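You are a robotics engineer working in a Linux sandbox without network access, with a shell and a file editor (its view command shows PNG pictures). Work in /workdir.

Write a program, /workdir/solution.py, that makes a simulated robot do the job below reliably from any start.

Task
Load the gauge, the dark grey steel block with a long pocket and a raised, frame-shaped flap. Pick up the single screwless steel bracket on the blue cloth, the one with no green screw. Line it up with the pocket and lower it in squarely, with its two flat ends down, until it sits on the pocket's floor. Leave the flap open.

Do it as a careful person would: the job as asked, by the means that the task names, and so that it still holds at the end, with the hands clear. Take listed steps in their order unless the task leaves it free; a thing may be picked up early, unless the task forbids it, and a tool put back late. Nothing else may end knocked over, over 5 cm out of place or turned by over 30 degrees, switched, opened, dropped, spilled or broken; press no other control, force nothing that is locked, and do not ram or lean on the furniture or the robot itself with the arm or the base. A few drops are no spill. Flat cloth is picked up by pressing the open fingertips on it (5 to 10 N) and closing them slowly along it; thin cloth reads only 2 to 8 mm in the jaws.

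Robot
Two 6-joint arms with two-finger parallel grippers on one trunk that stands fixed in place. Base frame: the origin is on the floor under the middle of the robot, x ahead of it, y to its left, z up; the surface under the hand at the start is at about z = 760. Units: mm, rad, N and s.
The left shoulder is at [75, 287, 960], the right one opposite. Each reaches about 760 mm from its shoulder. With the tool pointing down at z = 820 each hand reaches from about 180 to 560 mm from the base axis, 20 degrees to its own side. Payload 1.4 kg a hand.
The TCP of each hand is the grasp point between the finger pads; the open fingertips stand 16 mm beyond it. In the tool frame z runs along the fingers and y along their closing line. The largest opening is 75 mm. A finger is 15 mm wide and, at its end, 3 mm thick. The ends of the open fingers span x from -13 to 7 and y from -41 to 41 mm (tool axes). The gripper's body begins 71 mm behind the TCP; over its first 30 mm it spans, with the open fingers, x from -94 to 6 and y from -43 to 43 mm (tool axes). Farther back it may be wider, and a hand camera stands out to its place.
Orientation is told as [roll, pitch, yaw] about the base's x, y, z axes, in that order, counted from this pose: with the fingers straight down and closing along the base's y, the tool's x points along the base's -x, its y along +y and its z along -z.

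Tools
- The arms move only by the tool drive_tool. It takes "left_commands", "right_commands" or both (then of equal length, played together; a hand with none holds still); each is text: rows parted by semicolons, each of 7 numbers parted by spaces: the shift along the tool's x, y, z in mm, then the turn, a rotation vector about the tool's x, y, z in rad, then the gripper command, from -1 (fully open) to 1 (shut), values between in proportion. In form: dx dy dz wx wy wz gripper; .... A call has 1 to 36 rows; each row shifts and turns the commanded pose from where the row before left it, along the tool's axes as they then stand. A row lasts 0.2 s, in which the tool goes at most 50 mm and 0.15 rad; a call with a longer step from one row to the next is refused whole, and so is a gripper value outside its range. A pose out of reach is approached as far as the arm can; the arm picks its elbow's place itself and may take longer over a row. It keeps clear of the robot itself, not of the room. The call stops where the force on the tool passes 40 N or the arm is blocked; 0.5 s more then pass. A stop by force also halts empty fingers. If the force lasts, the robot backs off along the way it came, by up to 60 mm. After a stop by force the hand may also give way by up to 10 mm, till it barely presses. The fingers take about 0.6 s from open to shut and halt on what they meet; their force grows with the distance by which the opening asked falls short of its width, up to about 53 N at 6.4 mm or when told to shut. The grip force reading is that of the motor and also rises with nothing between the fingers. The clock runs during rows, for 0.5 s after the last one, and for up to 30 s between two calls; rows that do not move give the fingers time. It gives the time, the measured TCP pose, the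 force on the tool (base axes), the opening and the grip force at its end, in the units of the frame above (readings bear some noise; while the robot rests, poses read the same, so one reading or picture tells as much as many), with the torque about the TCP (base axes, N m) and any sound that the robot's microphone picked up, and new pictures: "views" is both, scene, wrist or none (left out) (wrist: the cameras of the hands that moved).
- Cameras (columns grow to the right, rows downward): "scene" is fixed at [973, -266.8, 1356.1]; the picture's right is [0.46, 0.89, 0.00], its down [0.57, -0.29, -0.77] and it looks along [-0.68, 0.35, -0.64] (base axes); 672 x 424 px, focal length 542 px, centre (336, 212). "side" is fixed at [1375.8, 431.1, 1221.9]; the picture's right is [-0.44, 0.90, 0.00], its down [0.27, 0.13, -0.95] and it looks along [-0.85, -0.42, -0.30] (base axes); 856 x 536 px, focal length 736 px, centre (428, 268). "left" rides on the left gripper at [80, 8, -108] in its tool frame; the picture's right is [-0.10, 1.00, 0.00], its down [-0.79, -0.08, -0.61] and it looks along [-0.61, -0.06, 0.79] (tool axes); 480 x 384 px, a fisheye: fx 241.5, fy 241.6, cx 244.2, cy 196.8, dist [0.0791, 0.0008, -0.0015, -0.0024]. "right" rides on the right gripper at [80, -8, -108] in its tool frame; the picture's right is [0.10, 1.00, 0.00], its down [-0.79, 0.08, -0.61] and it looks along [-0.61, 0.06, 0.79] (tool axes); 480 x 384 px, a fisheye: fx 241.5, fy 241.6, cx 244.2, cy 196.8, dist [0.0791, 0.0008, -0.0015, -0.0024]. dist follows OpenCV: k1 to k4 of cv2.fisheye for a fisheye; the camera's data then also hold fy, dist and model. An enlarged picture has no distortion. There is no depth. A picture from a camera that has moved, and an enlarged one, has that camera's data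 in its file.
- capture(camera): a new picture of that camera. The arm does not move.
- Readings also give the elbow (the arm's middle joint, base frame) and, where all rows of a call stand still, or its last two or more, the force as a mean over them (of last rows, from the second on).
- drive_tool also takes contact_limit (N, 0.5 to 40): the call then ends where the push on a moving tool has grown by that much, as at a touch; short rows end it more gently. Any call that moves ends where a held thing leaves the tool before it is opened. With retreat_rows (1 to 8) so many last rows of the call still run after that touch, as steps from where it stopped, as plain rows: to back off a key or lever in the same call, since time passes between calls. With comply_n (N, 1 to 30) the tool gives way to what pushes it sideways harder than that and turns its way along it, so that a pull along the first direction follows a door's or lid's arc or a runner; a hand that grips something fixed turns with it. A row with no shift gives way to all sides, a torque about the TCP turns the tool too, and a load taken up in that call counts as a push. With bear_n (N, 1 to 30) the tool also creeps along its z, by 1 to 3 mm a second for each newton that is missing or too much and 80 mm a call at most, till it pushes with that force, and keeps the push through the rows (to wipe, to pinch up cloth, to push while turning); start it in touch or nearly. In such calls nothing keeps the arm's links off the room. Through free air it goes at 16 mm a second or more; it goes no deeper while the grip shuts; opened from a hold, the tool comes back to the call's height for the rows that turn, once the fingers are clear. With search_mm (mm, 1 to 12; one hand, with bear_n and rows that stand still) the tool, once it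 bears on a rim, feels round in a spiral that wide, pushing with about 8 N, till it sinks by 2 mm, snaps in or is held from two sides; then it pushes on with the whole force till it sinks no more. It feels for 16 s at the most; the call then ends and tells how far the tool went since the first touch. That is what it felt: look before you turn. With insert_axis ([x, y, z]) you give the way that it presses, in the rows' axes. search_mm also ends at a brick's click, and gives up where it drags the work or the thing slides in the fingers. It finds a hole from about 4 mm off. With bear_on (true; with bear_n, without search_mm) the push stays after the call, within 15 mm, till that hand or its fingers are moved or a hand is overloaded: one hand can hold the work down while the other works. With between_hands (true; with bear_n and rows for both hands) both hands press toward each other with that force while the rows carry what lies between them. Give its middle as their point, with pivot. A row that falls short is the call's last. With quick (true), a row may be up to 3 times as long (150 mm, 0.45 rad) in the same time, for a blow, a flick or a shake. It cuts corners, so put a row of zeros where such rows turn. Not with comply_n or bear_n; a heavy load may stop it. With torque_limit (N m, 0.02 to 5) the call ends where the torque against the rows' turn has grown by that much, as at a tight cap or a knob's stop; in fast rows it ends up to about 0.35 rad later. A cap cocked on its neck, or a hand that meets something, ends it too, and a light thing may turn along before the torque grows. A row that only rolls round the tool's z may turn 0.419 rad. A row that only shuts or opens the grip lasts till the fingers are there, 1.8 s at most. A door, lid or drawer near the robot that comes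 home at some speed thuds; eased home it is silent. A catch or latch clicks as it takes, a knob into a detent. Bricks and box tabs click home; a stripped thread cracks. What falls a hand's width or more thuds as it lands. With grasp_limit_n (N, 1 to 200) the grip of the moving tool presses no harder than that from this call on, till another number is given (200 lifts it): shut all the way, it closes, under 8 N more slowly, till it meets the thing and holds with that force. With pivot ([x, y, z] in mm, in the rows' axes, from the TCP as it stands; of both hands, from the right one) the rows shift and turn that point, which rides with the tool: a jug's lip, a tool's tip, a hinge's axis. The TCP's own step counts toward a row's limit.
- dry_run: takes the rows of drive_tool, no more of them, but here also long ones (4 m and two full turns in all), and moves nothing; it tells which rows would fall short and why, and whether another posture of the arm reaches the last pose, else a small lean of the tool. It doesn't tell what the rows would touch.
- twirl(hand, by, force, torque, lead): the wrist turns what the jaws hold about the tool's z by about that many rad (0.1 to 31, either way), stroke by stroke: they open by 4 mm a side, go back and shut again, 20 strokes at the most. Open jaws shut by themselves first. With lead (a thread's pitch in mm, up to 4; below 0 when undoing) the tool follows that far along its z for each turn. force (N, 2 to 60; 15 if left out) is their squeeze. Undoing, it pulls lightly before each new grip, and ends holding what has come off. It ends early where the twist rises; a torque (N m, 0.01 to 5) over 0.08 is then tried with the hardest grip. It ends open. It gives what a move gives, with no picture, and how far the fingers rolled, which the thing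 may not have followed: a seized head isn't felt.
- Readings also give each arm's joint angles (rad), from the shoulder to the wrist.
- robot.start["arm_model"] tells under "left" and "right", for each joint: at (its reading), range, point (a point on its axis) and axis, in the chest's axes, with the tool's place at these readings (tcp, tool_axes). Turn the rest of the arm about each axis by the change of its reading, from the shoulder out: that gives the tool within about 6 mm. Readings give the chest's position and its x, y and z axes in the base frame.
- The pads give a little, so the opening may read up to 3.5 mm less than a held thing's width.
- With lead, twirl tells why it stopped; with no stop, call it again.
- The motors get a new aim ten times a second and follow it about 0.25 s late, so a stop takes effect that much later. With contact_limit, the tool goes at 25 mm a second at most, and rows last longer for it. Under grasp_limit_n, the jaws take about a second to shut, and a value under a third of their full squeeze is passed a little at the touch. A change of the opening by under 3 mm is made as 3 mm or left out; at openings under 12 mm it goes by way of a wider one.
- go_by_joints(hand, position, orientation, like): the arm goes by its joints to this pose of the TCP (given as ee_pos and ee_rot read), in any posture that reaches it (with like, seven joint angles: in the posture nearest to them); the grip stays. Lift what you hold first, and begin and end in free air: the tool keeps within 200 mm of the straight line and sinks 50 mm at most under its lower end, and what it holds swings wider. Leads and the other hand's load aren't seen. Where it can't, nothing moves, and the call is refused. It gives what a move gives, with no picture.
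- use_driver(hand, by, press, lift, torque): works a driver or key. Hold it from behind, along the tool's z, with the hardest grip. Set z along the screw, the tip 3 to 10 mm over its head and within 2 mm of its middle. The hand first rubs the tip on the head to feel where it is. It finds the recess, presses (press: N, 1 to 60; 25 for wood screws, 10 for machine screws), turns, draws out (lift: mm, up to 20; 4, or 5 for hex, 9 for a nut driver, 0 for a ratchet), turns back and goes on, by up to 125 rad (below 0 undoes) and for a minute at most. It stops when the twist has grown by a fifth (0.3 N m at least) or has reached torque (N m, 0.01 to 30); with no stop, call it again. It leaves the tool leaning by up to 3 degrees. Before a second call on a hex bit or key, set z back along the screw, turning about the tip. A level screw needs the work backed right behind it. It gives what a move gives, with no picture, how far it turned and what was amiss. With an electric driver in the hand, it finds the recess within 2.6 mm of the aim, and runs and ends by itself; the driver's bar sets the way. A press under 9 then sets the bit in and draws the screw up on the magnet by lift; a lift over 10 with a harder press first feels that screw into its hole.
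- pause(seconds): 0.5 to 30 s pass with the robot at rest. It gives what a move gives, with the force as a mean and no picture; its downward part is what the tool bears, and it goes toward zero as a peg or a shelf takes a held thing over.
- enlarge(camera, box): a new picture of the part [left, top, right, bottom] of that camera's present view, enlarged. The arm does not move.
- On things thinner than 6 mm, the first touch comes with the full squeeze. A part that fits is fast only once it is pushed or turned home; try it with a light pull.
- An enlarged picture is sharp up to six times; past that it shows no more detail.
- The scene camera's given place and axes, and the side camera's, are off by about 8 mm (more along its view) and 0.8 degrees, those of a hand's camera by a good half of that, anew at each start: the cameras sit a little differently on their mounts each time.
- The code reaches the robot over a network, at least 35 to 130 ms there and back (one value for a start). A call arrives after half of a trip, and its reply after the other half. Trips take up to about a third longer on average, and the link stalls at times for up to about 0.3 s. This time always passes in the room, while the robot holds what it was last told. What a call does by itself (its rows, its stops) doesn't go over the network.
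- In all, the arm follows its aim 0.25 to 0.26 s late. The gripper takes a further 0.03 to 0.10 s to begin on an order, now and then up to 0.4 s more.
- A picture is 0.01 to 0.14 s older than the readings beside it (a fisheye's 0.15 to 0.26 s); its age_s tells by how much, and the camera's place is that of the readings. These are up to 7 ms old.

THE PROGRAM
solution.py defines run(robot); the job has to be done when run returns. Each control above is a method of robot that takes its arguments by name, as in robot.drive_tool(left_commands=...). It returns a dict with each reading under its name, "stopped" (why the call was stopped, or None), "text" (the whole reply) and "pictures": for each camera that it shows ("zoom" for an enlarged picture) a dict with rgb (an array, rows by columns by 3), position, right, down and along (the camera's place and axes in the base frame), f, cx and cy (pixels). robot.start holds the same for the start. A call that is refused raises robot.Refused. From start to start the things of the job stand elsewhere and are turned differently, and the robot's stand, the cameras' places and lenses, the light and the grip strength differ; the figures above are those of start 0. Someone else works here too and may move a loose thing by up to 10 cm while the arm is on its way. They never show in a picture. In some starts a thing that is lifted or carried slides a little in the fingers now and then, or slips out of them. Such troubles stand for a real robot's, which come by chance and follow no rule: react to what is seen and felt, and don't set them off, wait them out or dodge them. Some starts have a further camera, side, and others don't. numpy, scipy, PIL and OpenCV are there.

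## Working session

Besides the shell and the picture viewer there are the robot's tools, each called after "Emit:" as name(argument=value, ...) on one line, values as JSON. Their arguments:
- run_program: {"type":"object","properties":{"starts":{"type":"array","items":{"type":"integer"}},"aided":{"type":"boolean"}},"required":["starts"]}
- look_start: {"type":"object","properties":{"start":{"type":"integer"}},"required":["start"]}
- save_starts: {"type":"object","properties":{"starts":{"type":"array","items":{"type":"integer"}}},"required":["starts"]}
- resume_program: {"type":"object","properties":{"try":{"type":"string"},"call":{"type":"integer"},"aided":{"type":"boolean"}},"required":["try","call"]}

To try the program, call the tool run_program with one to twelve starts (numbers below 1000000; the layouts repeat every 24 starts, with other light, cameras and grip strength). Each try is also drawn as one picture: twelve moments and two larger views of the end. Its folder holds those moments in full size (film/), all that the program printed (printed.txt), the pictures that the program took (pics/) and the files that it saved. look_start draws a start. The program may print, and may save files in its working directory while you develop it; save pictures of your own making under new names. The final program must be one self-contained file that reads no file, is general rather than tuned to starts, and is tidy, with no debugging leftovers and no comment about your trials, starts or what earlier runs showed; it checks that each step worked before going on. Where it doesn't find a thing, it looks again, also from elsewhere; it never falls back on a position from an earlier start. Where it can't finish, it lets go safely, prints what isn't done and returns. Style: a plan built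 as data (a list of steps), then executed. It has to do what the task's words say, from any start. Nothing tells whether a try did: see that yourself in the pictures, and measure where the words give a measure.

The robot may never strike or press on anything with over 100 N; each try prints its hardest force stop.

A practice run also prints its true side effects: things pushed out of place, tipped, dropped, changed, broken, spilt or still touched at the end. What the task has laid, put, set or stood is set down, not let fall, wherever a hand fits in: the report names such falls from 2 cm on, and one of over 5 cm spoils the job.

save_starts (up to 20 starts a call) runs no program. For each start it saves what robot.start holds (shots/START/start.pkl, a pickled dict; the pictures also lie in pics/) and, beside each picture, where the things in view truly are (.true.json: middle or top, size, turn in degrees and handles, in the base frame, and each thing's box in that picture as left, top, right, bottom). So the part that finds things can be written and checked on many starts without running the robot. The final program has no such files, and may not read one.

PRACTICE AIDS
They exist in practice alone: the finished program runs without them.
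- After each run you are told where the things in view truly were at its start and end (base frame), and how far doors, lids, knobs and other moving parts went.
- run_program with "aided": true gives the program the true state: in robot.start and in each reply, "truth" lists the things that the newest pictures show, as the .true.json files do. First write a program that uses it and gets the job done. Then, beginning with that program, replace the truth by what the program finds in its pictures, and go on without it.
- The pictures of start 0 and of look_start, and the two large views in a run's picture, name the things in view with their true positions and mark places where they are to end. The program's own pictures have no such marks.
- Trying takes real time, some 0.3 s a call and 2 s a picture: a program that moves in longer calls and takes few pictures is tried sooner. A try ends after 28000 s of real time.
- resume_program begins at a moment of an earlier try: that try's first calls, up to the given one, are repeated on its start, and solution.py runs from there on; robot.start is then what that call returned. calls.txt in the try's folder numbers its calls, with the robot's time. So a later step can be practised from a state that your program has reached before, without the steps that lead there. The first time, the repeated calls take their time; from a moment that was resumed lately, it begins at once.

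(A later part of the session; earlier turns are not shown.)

```bash
cd /workdir && ls && wc -l parts/*.py && cat mk.sh lg.sh && cat parts/p1_geom.py parts/p2_model.py
```

```text
__pycache__
ba.py
lg.sh
lib.py
lib2.py
lst.py
mk.sh
mont.py
ov.py
parts
pics
plot.py
rect.py
runs
shots
solution.py
start0
t1.py
t10.py
t11.py
t2.py
t3.py
t4.py
t5.py
t6.py
t7.py
t8.py
t9.py
tile.py
v
   53 parts/dev0.py
   29 parts/dev1.py
   43 parts/dev2.py
   71 parts/p1_geom.py
  149 parts/p2_model.py
  188 parts/p3_track.py
   62 parts/p4_search.py
  166 parts/p5_kin.py
  223 parts/p6_hand.py
  426 parts/p7_job.py
   83 parts/pm_param.py
   46 parts/x1.py
   58 parts/x2.py
   68 parts/x3.py
   18 parts/x4.py
 1683 total
#!/bin/sh
cd /workdir
if [ "$1" = final ]; then cat parts/p[0-9]*.py | sed -e :a -e '/^\n*$/{$d;N;ba' -e '}' > solution.py; else cat parts/p[0-9]*.py parts/dev1.py parts/dev2.py $1 > solution.py; fi
python3 -m py_compile solution.py && wc -l solution.py
#!/bin/sh
# lg.sh start [pattern]
d=$(ls -d /workdir/runs/*_start$1 | tail -1); echo "== $d"; cat $d/printed.txt | tail -8
grep -E "${2:-.}" $d/log.txt | grep -v '>>' | sed 's/  */ /g; s/\[ /[/g; s/\.0\b//g; s/ \]/]/g; s/, / /g' | head -${3:-60}
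from collections import namedtuple
from functools import lru_cache, reduce
from itertools import product

import cv2
import numpy as np
from scipy.spatial import ConvexHull
from scipy.spatial.transform import Rotation

# ----------------------------------------------------------------------------
# Poses (4 x 4 matrices, mm and rad)
# ----------------------------------------------------------------------------

DEG = np.pi / 180
inv = np.linalg.inv
norm = np.linalg.norm


def pose(rotation=np.eye(3), place=(0, 0, 0)):
    result = np.eye(4)
    result[:3, :3] = rotation
    result[:3, 3] = place
    return result


def shift(x=0.0, y=0.0, z=0.0):
    return pose(place=(x, y, z))


def turn(x=0.0, y=0.0, z=0.0):
    return pose(cv2.Rodrigues(np.array([x, y, z], float))[0])


def rotvec(frame):
    return Rotation.from_matrix(frame[:3, :3]).as_rotvec()


def apply(frame, points):
    return np.asarray(points, float) @ frame[:3, :3].T + frame[:3, 3]


def nudged(frame, step):
    """The frame shifted by step[:3] and turned about its own origin by step[3:] (outer axes)."""
    return pose(turn(*step[3:])[:3, :3] @ frame[:3, :3], frame[:3, 3] + step[:3])


def gap(start, goal):
    """The step with which nudged() takes start to goal."""
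    return np.r_[goal[:3, 3] - start[:3, 3], rotvec(goal[:3, :3] @ start[:3, :3].T)]


def yaw_of(frame):
    return np.arctan2(frame[1, 0], frame[0, 0])


def tilt_of(frame):
    return np.arccos(np.clip(frame[2, 2], -1, 1))


def wrapped(angle):
    return (angle + np.pi) % (2 * np.pi) - np.pi


def unit(vectors):
    return vectors / (norm(vectors, axis=-1, keepdims=True) + 1e-12)


def box(xs, ys, zs):
    return np.array([[x, y, z] for x in xs for y in ys for z in zs], float)


# ----------------------------------------------------------------------------
# Shapes of the bracket, the gauge and the hand
# ----------------------------------------------------------------------------

TABLE_Z = 760.0
RIM_HEIGHT = 15.0       # the gauge's top over the cloth
POCKET_DEPTH = 6.0
POCKET_HALF = (53.3, 16.8)
BRACKET_HALF = (53.0, 16.5)
SHEET = 1.2             # the bracket's thickness
BRIDGE_TOP = 20.43
BRIDGE_HALF = (33.5, 5.77)
FULL_OPENING = 75.0
FLAP = shift(0, 27.8, 4.0) @ turn(-10 * DEG)    # the open flap in the gauge's frame

OUTLINE, FACE_EDGE, HOLE, STROKE = range(4)


def solid(corners):
    """The bounding planes of a convex body."""
    return np.unique(ConvexHull(corners).equations.round(6), axis=0)


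class Model:
    """Samples on a thing's edges and painted strokes, and convex solids that can hide them."""

    def __init__(self, samples, bodies, height=0.0):
        self.rest = shift(z=height)     # its frame over the cloth when it stands as it should
        table = np.vstack(samples)
        self.points, self.along, self.outward = table[:, 0:3], table[:, 3:6], table[:, 6:9]
        self.radius, self.slack, self.kind = table[:, 9:].T
        self.bodies = bodies
        self.corners = np.vstack(bodies)
        self.solids = [solid(body) for body in bodies]


def line(start, end, outward, kind, pitch, radius=0.0, slack=0.05):
    start, end = np.array(start, float), np.array(end, float)
    count = max(1, round(norm(end - start) / pitch))
    parts = (np.arange(count)[:, None] + 0.5) / count
    rest = [*unit(end - start), *outward, radius, slack, kind]
    return np.c_[start + parts * (end - start), np.tile(rest, (count, 1))]


def oval(centre, rx, ry, kind, count, arc=(0, 360)):
    angle = (arc[0] + (np.arange(count) + 0.5) / count * (arc[1] - arc[0])) * DEG
    cos, sin, zero = np.cos(angle), np.sin(angle), np.zeros(count)
    return np.c_[centre + np.c_[rx * cos, ry * sin, zero], unit(np.c_[-rx * sin, ry * cos, zero]),
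                 -unit(np.c_[ry * cos, rx * sin, zero]), zero, zero + 0.05, zero + kind]


def block_edges(limits, frame, slack, radius=0.8):
    """The rounded edges of a block; those that lie on the cloth blend into its shadow."""
    limits = np.sort(np.array(limits, float), axis=1) + [radius, -radius]
    samples = []
    for axis in range(3):
        others = [k for k in range(3) if k != axis]
        for ends in product((0, 1), repeat=2):
            points, outward = np.zeros((2, 3)), np.zeros(3)
            points[:, axis] = limits[axis] + [1, -1]
            points[:, others] = limits[others, ends]
            outward[others] = 2 * np.array(ends) - 1
            points = apply(frame, points)
            pitch = 0.6 if norm(points[1] - points[0]) < 15 else 2.0
            samples.append(line(*points, frame[:3, :3] @ outward, OUTLINE, pitch, radius,
                                0.6 if points[:, 2].max() < -5 else slack))
    return samples


def bracket_model():
    """Origin under the middle, level with the flat ends; x along it, the side tab toward +y."""
    ear = [(35.5, 7.59), (40.56, 7.88), (45.45, 5.17), (46.1, 5.99), (42.33, 9.15), (42.15, 14.29),
           (43.46, 16.04), (45.23, 16.59), (51.07, 16.49), (52.69, 14.91), (53.0, 13.17),
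           (52.98, 4.99), (50.79, 2.93), (50.79, 0.0)]
    length, width = BRIDGE_HALF
    samples, bodies = [], []
    for end in (-1, 1):
        for side in (-1, 1):
            for (x0, y0), (x1, y1) in zip(ear, ear[1:]):
                samples.append(line((end * x0, side * y0, SHEET), (end * x1, side * y1, SHEET),
                                    (end * (y0 - y1), side * (x1 - x0), 0), FACE_EDGE, 1.1))
            samples.append(oval((end * 47.72, side * 11.59, SHEET), 1.92, 1.92, HOLE, 12))
        samples.append(oval((end * 48.12, 0, SHEET), 0.99, 0.99, HOLE, 6))
        samples.append(oval((end * 41.13, 0, SHEET), 2.03, 3.21, HOLE, 14))
        bodies.append(box((end * (length - SHEET), end * length), (-6, 6), (1.5, 19.5)))
        bodies.append(box((end * 42.5, end * 53), (-16.5, 16.5), (0, 0.3)))
    for x0, x1, side in ((-31, 31, -1), (-31, 3, 1), (13, 31, 1)):
        samples.append(line((x0, side * width, BRIDGE_TOP), (x1, side * width, BRIDGE_TOP),
                            (0, side, 0), FACE_EDGE, 1.0))
    for x, side in ((3.93, -1), (12.11, 1)):
        samples.append(line((x, 6.3, BRIDGE_TOP), (x, 9.3, BRIDGE_TOP), (side, 0, 0), FACE_EDGE, 0.4))
    bodies.append(box((-length, length), (-width, width), (19.2, 20.2)))
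    bodies.append(box((4, 12), (9.8, 11), (8, 19.5)))
    return Model(samples, bodies)


def gauge_model():
    """Origin in the middle of the pocket's mouth; x along it, the flap toward +y."""
    level = np.eye(4)
    blocks = [(((-70, 70), (-40, 32), (-RIM_HEIGHT, 0)), level, 0.05),
              (((-52.7, 52.7), (-3.25, 1.9), (62.8, 78.7)), FLAP, 0.25)]
    extras = [apply(FLAP, box((-62, 62), (-1.8, 1.8), (-1.8, 1.8)))]
    for end in (-1, 1):
        blocks.append((((end * 62, end * 70), (24, 32), (0, 8.5)), level, 0.3))
        blocks.append((((end * 42.6, end * 52.7), (-3.25, 1.9), (0, 63.8)), FLAP, 0.15))
        extras.append(apply(FLAP, box((end * 43, end * 53), (-8.5, 0), (14, 42))))
    samples = [edge for block in blocks for edge in block_edges(*block)]
    samples.append(line((-60, 27.8, 4), (60, 27.8, 4), (0, 1, 0.3), OUTLINE, 2.5, 2.5, 0.3))

    # The lettering "GO 106.6 x 33.6" on the top face.
    samples.append(oval((-29.36, -28.81, 0), 2.41, 2.74, STROKE, 12, (70, 290)))
    samples.append(oval((-22.58, -28.81, 0), 2.52, 2.77, STROKE, 16))
    samples.append(oval((-7.5, -28.81, 0), 1.68, 2.77, STROKE, 12))
    samples.append(line((-12.01, -30.2, 0), (-12.01, -27, 0), (1, 0, 0), STROKE, 0.6))
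    samples += [oval((x, -29.86, 0), 1.5, 1.67, STROKE, 9, (-170, 100)) for x in (-2.7, 4.49, 30.07)]
    samples += [oval((x, -30.19, 0), 1.59, 1.35, STROKE, 6, (-130, 40)) for x in (18.07, 22.93)]
    for dx, dy in product((-0.72, 0.72), (-1, 1)):
        samples.append(line((11.16 + dx, -29.42 + dy, 0), (11.16 + 2 * dx, -29.42 + 2 * dy, 0),
                            (1, 0, 0), STROKE, 0.6))
    bodies = [apply(frame, box(*(np.sort(limits, axis=1) + [0.3, -0.3]))) for limits, frame, _ in blocks]
    return Model(samples, bodies + extras, RIM_HEIGHT)


@lru_cache(maxsize=None)
def hand_model(opening):
    """The fingers' outlines and the gripper's solids in the tool frame."""
    sections = [(16, -5.5, 3.0), (-9, -28.5, 7.1), (-28, -48, 14.7), (-38, -66, 18.8),
                (-43, -94, 21.0), (-71, -94, 24.5)]       # z, rear x and thickness of a finger
    outlines = [((-6.54, -0.37, 14), (-43.5, 1.69, -25), (0, -1, 0), 2.0),
                ((-4, 0, 16), (4, 0, 16), (0, -1, 0), 0.6),
                ((6.2, 0.5, 15.7), (6.2, 2.2, 15.7), (1, 0, 1), 0.2),
                ((6.12, 3.04, 14), (6.12, 6.77, -7), (0, 1, 0), 1.0),
                ((6.12, 7.44, -11), (6.12, 19.55, -40), (0, 1, 0), 1.0)]
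    samples, bodies = [], [box((-94, 6), (-43, 43), (-101, -71))]
    for side in (-1, 1):
        mirror, offset = np.array([1, side, 1]), np.array([0, opening / 2, 0])
        for start, end, outward, pitch in outlines:
            samples.append(line((start + offset) * mirror, (end + offset) * mirror,
                                outward * mirror, OUTLINE, pitch))
        rings = [(box((rear, 6.1), (0, thick), (z,)) + offset) * mirror for z, rear, thick in sections]
        bodies += [np.vstack(pair) for pair in zip(rings, rings[1:])]
    return Model(samples, bodies)


BRACKET, GAUGE = bracket_model(), gauge_model()
POCKET_WALLS = [solid(box(xs, ys, (-RIM_HEIGHT, -0.2))) for xs, ys in (
    ((-70, 70), (-40, -18.3)), ((-70, 70), (18.3, 32)), ((-70, -54.8), (-40, 32)), ((54.8, 70), (-40, 32)))]
```

```bash
cd /workdir && cat parts/p3_track.py parts/p4_search.py
```

```text
# ----------------------------------------------------------------------------
# Fitting a model's edges to pictures
# ----------------------------------------------------------------------------

def blueness(rgb):
    return (rgb[..., 2] - rgb[..., 0]) / (rgb[..., 2] + rgb[..., 0] + 12.0)


class View:
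    """One picture with its lens; place is where its camera is said to be."""

    def __init__(self, picture):
        self.lens = picture
        self.rgb = np.asarray(picture["rgb"], np.float32)
        self.size = np.array(self.rgb.shape[1::-1])
        u, _, vt = np.linalg.svd(np.c_[picture["right"], picture["down"], picture["along"]])
        self.place = pose(u @ vt, picture["position"])
        self._blurred = {}

    def project(self, points):
        """Pixel indices of points given in the camera's axes."""
        lens = self.lens
        if lens.get("dist") is None:
            flat = points[..., :2] / np.maximum(points[..., 2:], 1.0)
        else:
            radius = norm(points[..., :2], axis=-1, keepdims=True) + 1e-9
            angle = np.arctan2(radius, points[..., 2:])
            bent = angle * np.polyval([*lens["dist"][::-1], 1.0], angle * angle)
            flat = points[..., :2] * (bent / radius)
        return flat * [lens["f"], lens.get("fy", lens["f"])] + [lens["cx"] - 0.5, lens["cy"] - 0.5]

    def shows(self, pixels, margin=0):
        return np.all((pixels >= margin) & (pixels <= self.size - 1 - margin), axis=-1)

    def blurred(self, sigma):
        sigma = max(0.5, round(2 * sigma) / 2)
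        if sigma not in self._blurred:
            self._blurred[sigma] = cv2.GaussianBlur(self.rgb, (0, 0), sigma)
        return self._blurred[sigma]


def sample(image, pixels):
    pixels = pixels.astype(np.float32)
    return cv2.remap(image, pixels[..., 0], pixels[..., 1], cv2.INTER_LINEAR,
                     borderMode=cv2.BORDER_REPLICATE)


def hidden(points, blockers):
    """Which points (camera axes) lie behind one of the (solids, their frame) pairs."""
    result = np.zeros(len(points), bool)
    for solids, frame in blockers:
        back = inv(frame)
        eye, rays = back[:3, 3], points @ back[:3, :3].T
        for planes in solids:
            rate = rays @ planes[:, :3].T + 1e-12
            cut = -(planes[:, :3] @ eye + planes[:, 3]) / rate
            enter = np.where(rate < 0, cut, 0).max(axis=1)
            leave = np.where(rate > 0, cut, 1).min(axis=1)
            result |= np.maximum(enter, 0) < np.minimum(leave, 1)
    return result


def edge_points(model, frame):
    """The model's edge samples as seen from the camera: place, direction and outward side."""
    points = apply(frame, model.points)
    along = model.along @ frame[:3, :3].T
    out = unit(np.cross(along, points))
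    out *= np.where(np.sum(out * (model.outward @ frame[:3, :3].T), axis=1) < 0, -1, 1)[:, None]
    return points + out * model.radius[:, None], along, out


def visible_edges(model, frame, blockers):
    points, _, out = edge_points(model, frame)
    own = [(model.solids, frame)]
    stretch = np.where(model.kind == OUTLINE, 3.0, 1 - 0.4 / norm(points, axis=1))[:, None]
    seen = ~hidden((points + 0.5 * out) * stretch, own)
    seen &= ~hidden((points + 1.2 * out) * stretch, own) | (model.kind != OUTLINE)
    facing = -unit(points) @ frame[:3, 2]
    seen &= facing > np.choose(model.kind.astype(int), (-1, 0.03, 0.4, 0.15))
    for side in (-1.0, 1.0):
        seen &= ~hidden(points + side * out, blockers)
    return seen


def match_edges(model, frame, view, seen, reach, on_cloth):
    """Seeks each edge sample within reach (mm) across its edge.

    Gives the samples' numbers, the pixels found, the normals, pixels per mm, strengths, and
    how wide the sheet's cut face shows: either of its borders may be the edge that is found.
    """
    points, along, out = edge_points(model, frame)
    pixels = view.project(points)
    index = np.flatnonzero(seen & view.shows(pixels, 4) & (points[:, 2] > 15))
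    if len(index) == 0:
        return None
    points, pixels = points[index], pixels[index]
    tangent = unit(view.project(points + 0.1 * along[index]) - pixels)
    normal = tangent[:, ::-1] * [1, -1]
    scale = np.sum((view.project(points + 0.1 * out[index]) - pixels) * normal, axis=1) * 10
    normal *= np.sign(scale)[:, None]
    scale = np.abs(scale)
    wall = np.maximum(-SHEET * out[index] @ frame[:3, 2], 0) * (model.kind[index] == FACE_EDGE)
    stride = max(0.6, (reach + wall.max()) * np.median(scale) / 12)
    steps = np.arange(-24, 25)
    image = view.blurred(0.7 * stride)
    line = pixels[:, None] + (steps * stride)[None, :, None] * normal[:, None]
    colours = sum(sample(image, line + side * stride * tangent[:, None]) for side in (-2, 0, 2)) / 3

    def at(values, offset):
        return values[:, 11 + offset:38 + offset]

    grey, blue = colours.mean(axis=2), blueness(colours)
    wide = 2 if stride > 1 else 3
    response = norm(at(colours, 1) - at(colours, -1), axis=2) / np.sqrt(at(grey, 0) + 20) / 2
    if on_cloth:
        response *= np.clip((at(blue, wide) - at(blue, -wide) - 0.04) / 0.2, 0, 1)
    half = int(np.clip(round(0.7 * np.median(scale) / stride), 2, 11))
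    soft = cv2.GaussianBlur(grey, (15, 1), half / 2.5)
    ridge = (at(soft, 0) - np.maximum(at(soft, half), at(soft, -half))) / (at(soft, 0) + 20)
    crest = (2 * at(soft, 0) - at(soft, half) - at(soft, -half)) / 40
    response = np.where((model.kind[index] == STROKE)[:, None], crest * (ridge > 0.03), response)

    peaks = (response[:, 1:-1] >= response[:, :-2]) & (response[:, 1:-1] > response[:, 2:])
    offsets = steps[12:37] * stride
    span = np.maximum(reach * scale, 2.0)[:, None]
    apart = np.minimum(np.abs(offsets), np.abs(offsets - (wall * scale)[:, None])) / span
    merit = np.sqrt(np.maximum(response[:, 1:-1], 0)) * peaks * np.exp(-apart ** 2)
    merit *= (apart <= 1.3) & (response[:, 1:-1] > 0.2)
    rows, best = np.arange(len(index)), merit.argmax(axis=1)
    before, top, after = (response[rows, best + k] for k in range(3))
    fine = np.clip(0.5 * (after - before) / np.maximum(2 * top - before - after, 1e-6), -0.5, 0.5)
    found = pixels + (offsets[best] + fine * stride)[:, None] * normal
    strength = np.clip(top, 0, 1) * (merit[rows, best] > 0)
    return index, found, normal, scale, strength, wall


class Fit:
    """A model's frame in camera axes, the share of its edges that were found, and its spread."""

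    def __init__(self, frame, share=0.0, count=0, spread=None):
        self.frame, self.share, self.count, self.spread = frame, share, count, spread


def fit_model(model, guess, views, reaches, blockers=(), on_cloth=True, trust=(15.0, 0.15)):
    """Refines guess over pictures from one camera place, with ever shorter reaches (mm).

    trust says how far (mm, rad; one pair or six values in the model's axes) guess may be off.
    """
    sigmas = np.repeat(trust, 6 // len(trust))
    axes = np.kron(np.eye(2), guess[:3, :3])
    prior = axes @ np.diag(1 / sigmas ** 2) @ axes.T
    frame, result = guess, Fit(guess)
    for reach in reaches:
        seen = visible_edges(model, frame, blockers)
        points = edge_points(model, frame)[0]
        slopes, misses, strengths, noises, walls = [], [], [], [], []
        for view in views:
            match = match_edges(model, frame, view, seen, reach, on_cloth)
            if match is None:
                continue
            index, found, normal, scale, strength, wall = match
            pixels = view.project(points[index])
            pull = np.stack([np.sum((view.project(points[index] + 0.01 * axis) - pixels) * normal, axis=1)
                             for axis in np.eye(3)], axis=1) / (0.01 * scale[:, None])
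            slopes.append(np.c_[pull, np.cross(points[index] - frame[:3, 3], pull)])
            misses.append(np.sum((found - pixels) * normal, axis=1) / scale)
            strengths.append(strength)
            walls.append(wall)
            noises.append(np.hypot(0.4 / scale, model.slack[index]))
        if not slopes:
            return Fit(guess)
        slopes, found, strengths, noise, walls = map(np.concatenate, (slopes, misses, strengths, noises, walls))
        step, drift = np.zeros(6), gap(guess, frame)
        for width in (0.6, 0.4, 0.25, 0.2, 0.15):
            coarse = width * reach > 0.2
            misses = found - walls * (0.5 if coarse else found - slopes @ step > walls / 2)
            tolerance = np.maximum(width * reach, 1.5 * noise + coarse * walls)
            weights = strengths / (1 + ((misses - slopes @ step) / tolerance) ** 2) ** 2
            weights /= (2 * tolerance) ** 2
            firmness = slopes.T @ (slopes * weights[:, None]) + prior
            step = np.linalg.solve(firmness, slopes.T @ (weights * misses) - prior @ drift)
        frame = nudged(frame, step)
        left = found - slopes @ step
        good = (np.minimum(np.abs(left), np.abs(left - walls)) < 2.5 * noise) & (strengths > 0)
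        result = Fit(frame, good.mean(), int(good.sum()), inv(firmness))
    return result


# ----------------------------------------------------------------------------
# Searching the cloth for a shape
# ----------------------------------------------------------------------------

WORK_AREA = ((230.0, 830.0), (-480.0, 420.0))


def table_map(view, camera, xs, ys):
    """Per point of the table: 0 where the picture shows cloth, 1 where something else, 0.5 if unseen."""
    x, y = np.meshgrid(xs, ys)
    points = apply(inv(camera), np.stack([x, y, np.full_like(x, TABLE_Z)], axis=-1))
    pixels = view.project(points)
    blue = blueness(view.blurred(0.5))
    cloth = np.median(blue[blue > 0.25]) if np.any(blue > 0.25) else 0.5
    other = np.clip((0.7 - blue / cloth) / 0.35, 0, 1).astype(np.float32)
    seen = view.shows(pixels) & (points[..., 2] > 10)
    return np.where(seen, sample(other, np.clip(pixels, -9, 9999)), 0.5).astype(np.float32)


def silhouette_kernel(model, frame, eye, cell):
    """Weights that reward other colours inside the model's shadow from eye, and cloth around it."""
    shadows = []
    for body in model.bodies:
        rays = apply(frame, body) - eye
        reach = (TABLE_Z - eye[2]) / np.minimum(rays[:, 2:], -1.0)
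        shadows.append(np.clip((eye + rays * reach - frame[:3, 3])[:, :2], -190, 190) / cell)
    rim = int(round(5 / cell))
    half = int(np.abs(np.vstack(shadows)).max()) + rim + 2
    inside = np.zeros((2 * half + 1,) * 2, np.uint8)
    for shadow in shadows:
        cv2.fillConvexPoly(inside, cv2.convexHull(np.round(shadow + half).astype(np.int32)), 1)
    ring = cv2.dilate(inside, np.ones((2 * rim + 1,) * 2, np.uint8)) - inside
    return (inside / inside.sum() - ring / max(ring.sum(), 1)).astype(np.float32), half


def search(model, rest, view, camera, area, count, tile=150.0):
    """The likeliest (score, frame) pairs for the model lying on the table in the attitude rest."""
    cell = 2.5 if model is GAUGE else 1.5
    border = int(200 / cell) + 4
    xs, ys = (np.arange(-border, (high - low) / cell + border) * cell + low for low, high in area)
    table = table_map(view, camera, xs, ys)
    side, hits = int(tile / cell), []
    for i, j in product(range(border, len(xs) - border, side), range(border, len(ys) - border, side)):
        i_end, j_end = min(i + side, len(xs) - border), min(j + side, len(ys) - border)
        nearby = table[j - 20:j_end + 20, i - 20:i_end + 20]
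        if (nearby > 0.6).sum() < 20 or (nearby < 0.4).sum() < 20:
            continue
        middle = shift(xs[(i + i_end) // 2], ys[(j + j_end) // 2], TABLE_Z)
        for yaw in np.arange(0, 360, 6) * DEG:
            kernel, half = silhouette_kernel(model, middle @ turn(z=yaw) @ rest, camera[:3, 3], cell)
            patch = table[j - half:j_end + half, i - half:i_end + half]
            _, score, _, (u, v) = cv2.minMaxLoc(cv2.matchTemplate(patch, kernel, cv2.TM_CCORR))
            hits.append((score, xs[i + u], ys[j + v], yaw))
    best = []
    for score, x, y, yaw in sorted(hits, reverse=True):
        if score < 0.3 or len(best) == count:
            break
        if all(np.hypot(x - x1, y - y1) > 25 or abs(wrapped(yaw - yaw1)) > 0.5 for _, x1, y1, yaw1 in best):
            best.append((score, x, y, yaw))
    return [(score, shift(x, y, TABLE_Z) @ turn(z=yaw) @ rest) for score, x, y, yaw in best]
```

```bash
cd /workdir && cat parts/p5_kin.py parts/p6_hand.py
```

```text
# ----------------------------------------------------------------------------
# Reach and clearance
# ----------------------------------------------------------------------------

DOWN = pose(np.diag([-1.0, 1.0, -1.0]))


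class Arm:
    """An arm's kinematics, for many poses at once."""

    def __init__(self, reading, side):
        model = reading["arm_model"][side]
        chest = pose(np.transpose(reading["chest axes"]), reading["chest position"])
        real = norm(model["axis"], axis=1) > 0.5
        self.at = np.array(model["at"])[real]
        self.limits = np.array(model["range"])[real]
        self.points = apply(chest, model["point"])[real]
        self.axes = unit(np.array(model["axis"])[real] @ chest[:3, :3].T)
        self.tool = chest @ pose(np.transpose(model["tool_axes"]), model["tcp"])

    def forward(self, angles):
        """Tool frames, and each joint's point and axis."""
        frames = np.tile(np.eye(4), (len(angles), 1, 1))
        points, axes = [], []
        for point, axis, change in zip(self.points, self.axes, (angles - self.at).T):
            points.append(frames[:, :3, :3] @ point + frames[:, :3, 3])
            axes.append(frames[:, :3, :3] @ axis)
            joint = np.tile(np.eye(4), (len(angles), 1, 1))
            joint[:, :3, :3] = Rotation.from_rotvec(change[:, None] * axis).as_matrix()
            joint[:, :3, 3] = point - joint[:, :3, :3] @ point
            frames = frames @ joint
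        return frames @ self.tool, np.stack(points, 1), np.stack(axes, 1)

    def solve(self, goals):
        """Joint angles for the tool frames, and whether these are met."""
        goals = np.reshape(goals, (-1, 4, 4))
        angles = np.tile(self.at, (len(goals), 1))
        for _ in range(16):
            tools, points, axes = self.forward(angles)
            twist = Rotation.from_matrix(goals[:, :3, :3] @ tools[:, :3, :3].transpose(0, 2, 1))
            miss = np.c_[(goals[:, :3, 3] - tools[:, :3, 3]) / 300, twist.as_rotvec()]
            rates = np.concatenate([np.cross(axes, tools[:, None, :3, 3] - points) / 300, axes], axis=2)
            damped = rates @ rates.transpose(0, 2, 1) + 1e-3 * np.eye(6)
            step = np.linalg.solve(damped, rates @ miss[..., None])[..., 0]
            angles = angles + step / np.maximum(1, norm(step, axis=1, keepdims=True) / 0.5)
            angles = np.clip(angles, *(self.limits + [-0.3, 0.3]).T)
        return angles, norm(miss, axis=1) < 1e-3

    def ease(self, goals):
        """How far (rad) each tool frame is from a joint's limit or a stretched elbow."""
        angles, met = self.solve(goals)
        points = self.forward(angles)[1]
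        bones = norm(points[:, 2] - points[:, 1], axis=1) + norm(points[:, 3] - points[:, 2], axis=1)
        spare = (bones - norm(points[:, 3] - points[:, 1], axis=1)) / 150
        room = np.minimum(angles - self.limits[:, 0], self.limits[:, 1] - angles).min(axis=1)
        return np.where(met, np.minimum(room, spare), -1.0)


WRIST_BODIES = [box((-15, 100), (-22, 22), (-134, -102)), box((-84, -4), (-40, 40), (-270, -101))]
WRIST_SOLIDS = [solid(body) for body in WRIST_BODIES]
GAUGE_SKIN = np.vstack([GAUGE.points[GAUGE.kind == OUTLINE][::4], GAUGE.corners,
                        apply(FLAP, box(range(-40, 41, 10), (0,), range(10, 61, 10))),
                        box(range(-60, 61, 15), (-25, -17, 17), (0,))])


def distance(frames, solids, points):
    """The least distance (at the safe side) from the points to solids that ride with each frame."""
    frames = np.reshape(frames, (-1, 4, 4))
    local = ((points - frames[:, None, :3, 3]) @ frames[:, :3, :3]).astype(np.float32)
    least = np.full(len(frames), np.inf)
    for planes in solids:
        planes = planes.astype(np.float32)
        outside = reduce(np.maximum, (local @ plane[:3] + plane[3] for plane in planes))
        least = np.minimum(least, outside.min(axis=1))
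    return least


def clearance(tools, opening, gauge):
    """The gap between the hand and the gauge with its flap."""
    return distance(tools, hand_model(round(opening)).solids + WRIST_SOLIDS, apply(gauge, GAUGE_SKIN))


def as_vector(tool):
    """A tool frame as the robot tells it: x, y, z, roll, pitch, yaw."""
    return np.r_[tool[:3, 3], Rotation.from_matrix((tool @ DOWN)[:3, :3]).as_euler("xyz")]


def as_tool(vector):
    return pose(Rotation.from_euler("xyz", vector[3:]).as_matrix(), vector[:3]) @ DOWN


def trace(start, vias, goal, pitch=20.0):
    """Tool frames along straight legs through the via points, turning evenly on the way."""
    start, goal = as_vector(start), as_vector(goal)
    places = np.array([start[:3], *vias, goal[:3]])
    across = np.r_[0, np.cumsum(norm(np.diff(places[:, :2], axis=0), axis=1) + 0.01)]
    knots = np.c_[places, start[3:] + np.outer(across / across[-1], goal[3:] - start[3:])]
    vectors = []
    for first, last in zip(knots, knots[1:]):
        count = 1 + int(max(norm((last - first)[:3]), 200 * norm((last - first)[3:])) / pitch)
        vectors += list(np.linspace(first, last, count + 1)[1:])
    return np.array([as_tool(vector) for vector in vectors])


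def route(hand, goal, gauge):
    """A way for the hand to goal that keeps off the gauge; a load goes round it, low over the cloth."""
    start = hand.tool()
    ends = np.array([start[:3, 3], goal[:3, 3]])
    level, top = ends[:, 2].max(), max(ends[:, 2].max(), TABLE_Z + 155)
    home = hand.arm.points[0, :2] + [370, 0]

    def room(tools):
        gaps = clearance(tools, max(hand.opening, hand.value("gripper_width")), gauge)
        if hand.load is not None:
            gaps = np.minimum(gaps, distance(tools @ hand.load, BRACKET.solids, apply(gauge, GAUGE_SKIN)))
        return gaps

    def beside(radius, angle):
        return np.r_[apply(gauge, [radius * np.cos(angle), radius * np.sin(angle), 0])[:2], level]

    ways = [[]]
    if hand.load is not None:
        for radius, angle in product((150, 200, 250), np.arange(0, 360, 24) * DEG):
            ways.append([beside(radius, angle)])
            ways += [[beside(radius, angle + part * arc) for part in (0, 0.5, 1)] for arc in (-2.2, -1.2, 1.2, 2.2)]
        ways.sort(key=lambda vias: norm(np.diff([ends[0], *vias, ends[1]], axis=0), axis=1).sum())
    ways += [[np.r_[place, top] for place in (ends[0, :2], *middle, ends[1, :2])] for middle in ([], [home])]

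    end_room = room(np.array([start, goal]))
    least_ease = min(0.05, hand.arm.ease(np.array([start, goal])).min() - 0.02)
    for vias in ways:
        tools = trace(start, vias, goal)
        away = norm(tools[:, None, :3, 3] - ends, axis=2)
        needed = np.minimum(35.0, (end_room - 5 + 0.15 * away).min(axis=1))
        if np.all(room(tools) > needed) and np.all(hand.arm.ease(tools) > least_ease):
            return tools
    return None


# ----------------------------------------------------------------------------
# Ways to hold the bracket
# ----------------------------------------------------------------------------

Grip = namedtuple("Grip", "frame opening width force cost")     # frame: the tool in the bracket's frame


def all_grips():
    """Across the bridge beside its tab, or lengthwise by the legs; leaning gives the arm more reach."""
    grips = []
    for yaw, lean in product((0, np.pi), range(0, 49, 4)):
        leaning = DOWN @ turn(y=-lean * DEG)
        for x, side, twist in product((-14, 25), (0, -7, 7, -13, 13), (0, -12, 12)):
            frame = shift(x, 0, BRIDGE_TOP - SHEET / 2) @ turn(z=yaw + twist * DEG) @ turn(side * DEG) @ leaning
            cost = abs(lean - 12) / 50 + abs(side) / 9 + abs(twist) / 15 + 0.8 * (x > 0)
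            grips.append(Grip(frame @ shift(z=-8.5), 32.0, 2 * BRIDGE_HALF[1], 15 if side else 200, cost))
        frame = turn(z=yaw + np.pi / 2) @ leaning
        tips = apply(frame, [[6, 0, 16], [-5.5, 0, 16]])
        frame = shift(*-tips.mean(axis=0)[:2], 6 - tips[:, 2].min()) @ frame
        grips.append(Grip(frame, FULL_OPENING, 2 * BRIDGE_HALF[0], 200, 0.2 + abs(lean - 12) / 80))
    return grips


GRIPS = all_grips()
SEATING_GRIPS = [grip for grip in GRIPS if grip.cost < 0.75]


# ----------------------------------------------------------------------------
# Cameras and hands
# ----------------------------------------------------------------------------

class Setback(Exception):
    """A step did not work; the job looks again and plans anew."""


def enlarged(robot, camera, whole, points, margin):
    """A list with a close view of the points (camera axes; margin in mm), empty if out of sight."""
    pixels = whole.project(points)
    pad = margin * whole.lens["f"] / norm(points.mean(axis=0))
    border = 0 if whole.lens.get("dist") is None else np.array([50, 15])
    low = np.maximum(pixels.min(axis=0) - pad, border).astype(int)
    high = np.minimum(pixels.max(axis=0) + pad, whole.size - border).astype(int)
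    if min(high - low) < 16:
        return []
    return [View(robot.enlarge(camera=camera, box=[*low.tolist(), *high.tolist()])["pictures"]["zoom"])]


def scattered_fit(model, guess, views, spread, blockers=(), on_cloth=True, trust=(15.0, 0.15)):
    """The best fit from guesses scattered by spread (mm) across the line of sight."""
    sight = unit(guess[:3, 3])
    across = unit(np.cross(sight, [0, 1, 0]))
    best = Fit(guess)
    for a, b in sorted(product((-1, 0, 1), repeat=2), key=norm):
        start = shift(*spread * (a * across + b * np.cross(sight, across))) @ guess
        fit = fit_model(model, start, views, (1.2 * spread, spread), blockers, on_cloth, (trust[0], trust[1] / 10))
        fit = fit_model(model, fit.frame, views, np.geomspace(spread, 1, 5), blockers, on_cloth, trust)
        best = max(best, fit, key=lambda each: each.share)
        if best.share > (0.78 if on_cloth else 0.9):
            break
    return best


def polished(model, fit, views, blockers=(), trust=(15.0, 0.15)):
    """The fit made exact on all edges, whatever lies behind them."""
    return fit_model(model, fit.frame, views, (1.5, 1, 0.7, 0.5), blockers, False, trust)


def either_way_round(fit, views, blockers=()):
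    """The bracket's fit, or the same turned by half a turn if its side tab agrees better."""
    fits = [fit_model(BRACKET, fit.frame @ turn(z=yaw), views, (1.5, 1, 0.7), blockers) for yaw in (0, np.pi)]
    return max(fits, key=lambda each: each.share)


def has_green_screw(fit, view):
    outline = view.project(apply(fit.frame, box((-36, 36), (-16, 16), (0, 26))))
    inside = cv2.fillConvexPoly(np.zeros(view.rgb.shape[:2], np.uint8), cv2.convexHull(outline.astype(np.int32)), 1)
    red, green, blue = view.blurred(1.0)[inside > 0].T
    return np.mean(green > 1.2 * np.maximum(red, blue) + 8) > 0.004


def recognise(robot, camera, view, place, model, area, blockers=()):
    """Searches a camera's view for the model and checks the likeliest spots closely; a Fit or None."""
    for _, frame in search(model, model.rest, view, place, area, 5):
        guess = inv(place) @ frame
        views = enlarged(robot, camera, view, apply(guess, model.corners), 25)
        if not views:
            continue
        fit = scattered_fit(model, guess, views, 5.0, blockers)
        if model is BRACKET:
            fit = either_way_round(fit, views, blockers)
        if fit.share > 0.6 and fit.count > 100 and tilt_of(place @ fit.frame) < 0.3:
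            if model is GAUGE or not has_green_screw(fit, views[0]):
                return fit
    return None


class Hand:
    """One arm with its gripper and camera.

    The motors' readings miss the true pose by a bias that changes with the posture; every
    sighting of a thing on the table renews it, so poses near that thing are exact.
    """

    def __init__(self, robot, side):
        self.robot, self.side, self.reply = robot, side, robot.start
        self.arm = Arm(robot.start, side)
        self.aim = self.read()
        self.opening = FULL_OPENING
        self.bias = np.zeros(6)
        self.whole = View(robot.start["pictures"].get(side) or robot.capture(camera=side)["pictures"][side])
        self.mount = inv(self.read()) @ self.whole.place
        self.calibrated = False
        self.play = (0.0, 0.0)      # the shoulder's lag behind its command, rising and sinking
        self.grip = None
        self.load = None            # the held bracket's frame in the tool frame

    def value(self, name):
        return self.reply[f"{self.side}_{name}"]

    def read(self):
        return as_tool(np.r_[self.value("ee_pos"), self.value("ee_rot")])

    def tool(self):
        return nudged(self.read(), self.bias)

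    def camera(self):
        return self.tool() @ self.mount

    def drive(self, aims, speed=25.0, rest=1, **options):
        """Sends the commanded pose through the aims at speed (mm a row); a stop is a setback."""
        grip = 1 - 2 * self.opening / FULL_OPENING
        rows, ends, start = [], [], self.aim
        for aim in list(aims) + [aims[-1] if len(aims) else start] * rest:
            step = gap(start, aim)
            count = max(1, int(np.ceil(max(norm(step[:3]), 200 * norm(step[3:])) / speed)))
            for _ in range(count):
                rows.append([*(step.reshape(2, 3) / count @ start[:3, :3]).ravel(), grip])
                start = nudged(start, step / count)
                ends.append(start)
        for first in range(0, len(rows), 36):
            text = "; ".join(" ".join(f"{x:.6f}" for x in row) for row in rows[first:first + 36])
            self.reply = self.robot.drive_tool(**{f"{self.side}_commands": text}, **options)
            self.aim = ends[min(first + 36, len(rows)) - 1]
            lag = gap(self.aim, self.read())
            if self.reply["stopped"] or norm(lag[:3]) > 45 or norm(lag[3:]) > 0.25:
                self.aim = self.read()
                raise Setback(f"the {self.side} hand stopped: {self.reply['stopped'] or 'it fell short'}")

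    def move(self, goals, speed=25.0):
        """Goes through the true poses."""
        self.drive([nudged(goal, -self.bias) for goal in goals], speed)

    def shoulder_lag(self):
        commanded, measured = self.arm.solve([self.aim, self.read()])[0]
        return (commanded - measured)[1]

    def feel_play(self):
        """Raises and lowers the arm a little to learn how far its shoulder trails either way."""
        angles, lags = self.arm.solve(self.aim)[0], []
        for change in (-0.05, 0.05):
            angles[0, 1] += change
            self.drive(self.arm.forward(angles)[0], 4.0)
            lags.append(self.shoulder_lag())
        self.play = tuple(lags)

    def creep(self, step):
        """A small step (see nudged) for which the shoulder's play is taken up first."""
        (before, after), met = self.arm.solve([self.aim, nudged(self.aim, step)])
        if not met.all():
            raise Setback(f"the {self.side} hand is at the end of its reach")
        change = after[1] - before[1]
        if abs(change) > 0.002:
            slack = self.play[int(change > 0)] - self.shoulder_lag()
            after[1] += 0.8 * slack * (slack * change > 0)
        self.drive(self.arm.forward(after[None])[0], 3.0)

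    def settle(self, goal, within=1.2):
        """Works off what the soft joints leave between the hand and a true pose."""
        for _ in range(8):
            miss = gap(self.tool(), goal)
            if norm(miss[:3]) < within and norm(miss[3:]) < within * 0.012:
                return
            self.drive([nudged(self.aim, 0.8 * miss)], 8.0)

    def set_opening(self, opening, **options):
        self.opening = opening
        self.drive([], rest=3, **options)

    def holds(self):
        return self.grip is not None and -4.5 < self.value("gripper_width") - self.grip.width < 2.5

    def blockers(self, with_load=True):
        back = inv(self.mount)
        result = [(hand_model(round(self.value("gripper_width"))).solids, back)]
        if with_load and self.load is not None:
            result.append((BRACKET.solids, back @ self.load))
        return result

    def close_view(self, frame, points, margin):
        return enlarged(self.robot, self.side, self.whole, apply(frame, points), margin)

    def calibrate(self):
        """Finds where the camera sits on its mount from the outlines of the open fingers."""
        fingers, guess = hand_model(FULL_OPENING), inv(self.mount)
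        views = []
        for side in (-1, 1):
            views += self.close_view(guess, box((-20, 6), (side * 37, side * 48), (-20, 16)), 8)
        fit = scattered_fit(fingers, guess, views, 5.0, on_cloth=False, trust=(4.0, 0.006))
        self.calibrated = fit.share > 0.5
        if self.calibrated:
            self.mount = inv(fit.frame)

    def anchor(self, seen, rest):
        """Renews the bias from a thing that lies on the table as rest; gives that thing's frame."""
        ground = self.mount @ seen @ inv(rest)
        sensed = self.read() @ ground
        axis = np.cross(sensed[:3, 2], [0, 0, 1])
        self.bias = np.r_[0, 0, 0, unit(axis) * tilt_of(sensed)]
        self.bias[2] = TABLE_Z - (self.tool() @ ground)[2, 3]
        return self.tool() @ ground @ rest

    def sight(self, model, expected, margin):
        """The frame of a thing on the cloth within margin (mm) of where it is expected, or None."""
        camera, blockers = self.camera(), self.blockers()
        guess = inv(camera) @ expected
        views = self.close_view(guess, model.corners[model.corners[:, 2] < 50], margin)
        if not views:
            return None
        fit = scattered_fit(model, guess, views, 4.0, blockers)
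        if fit.share < 0.75:
            area = [(middle - 2 * margin, middle + 2 * margin) for middle in expected[:2, 3]]
            for _, frame in search(model, model.rest, views[0], camera, area, 2):
                other = scattered_fit(model, inv(camera) @ frame, views, 5.0, blockers)
                fit = max(fit, other, key=lambda each: each.share)
        if model is BRACKET:
            fit = either_way_round(fit, views, blockers)
        exact = polished(model, fit, views, blockers)
        if fit.share < 0.45 or exact.share < 0.68 or exact.count < 80 or tilt_of(camera @ exact.frame) > 0.2:
            return None
        return self.anchor(exact.frame, model.rest)

    def between_jaws(self, expected):
        """The bracket's frame in the tool frame if it is seen near the expected one, else None."""
        guess, blockers = inv(self.mount) @ expected, self.blockers(False)
        views = self.close_view(guess, BRACKET.corners, 12)
        fit = scattered_fit(BRACKET, guess, views, 4.0, blockers, on_cloth=False, trust=(8.0, 0.2))
        fit = polished(BRACKET, fit, views, blockers)
        return self.mount @ fit.frame if fit.share > 0.8 and fit.count > 60 else None
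```

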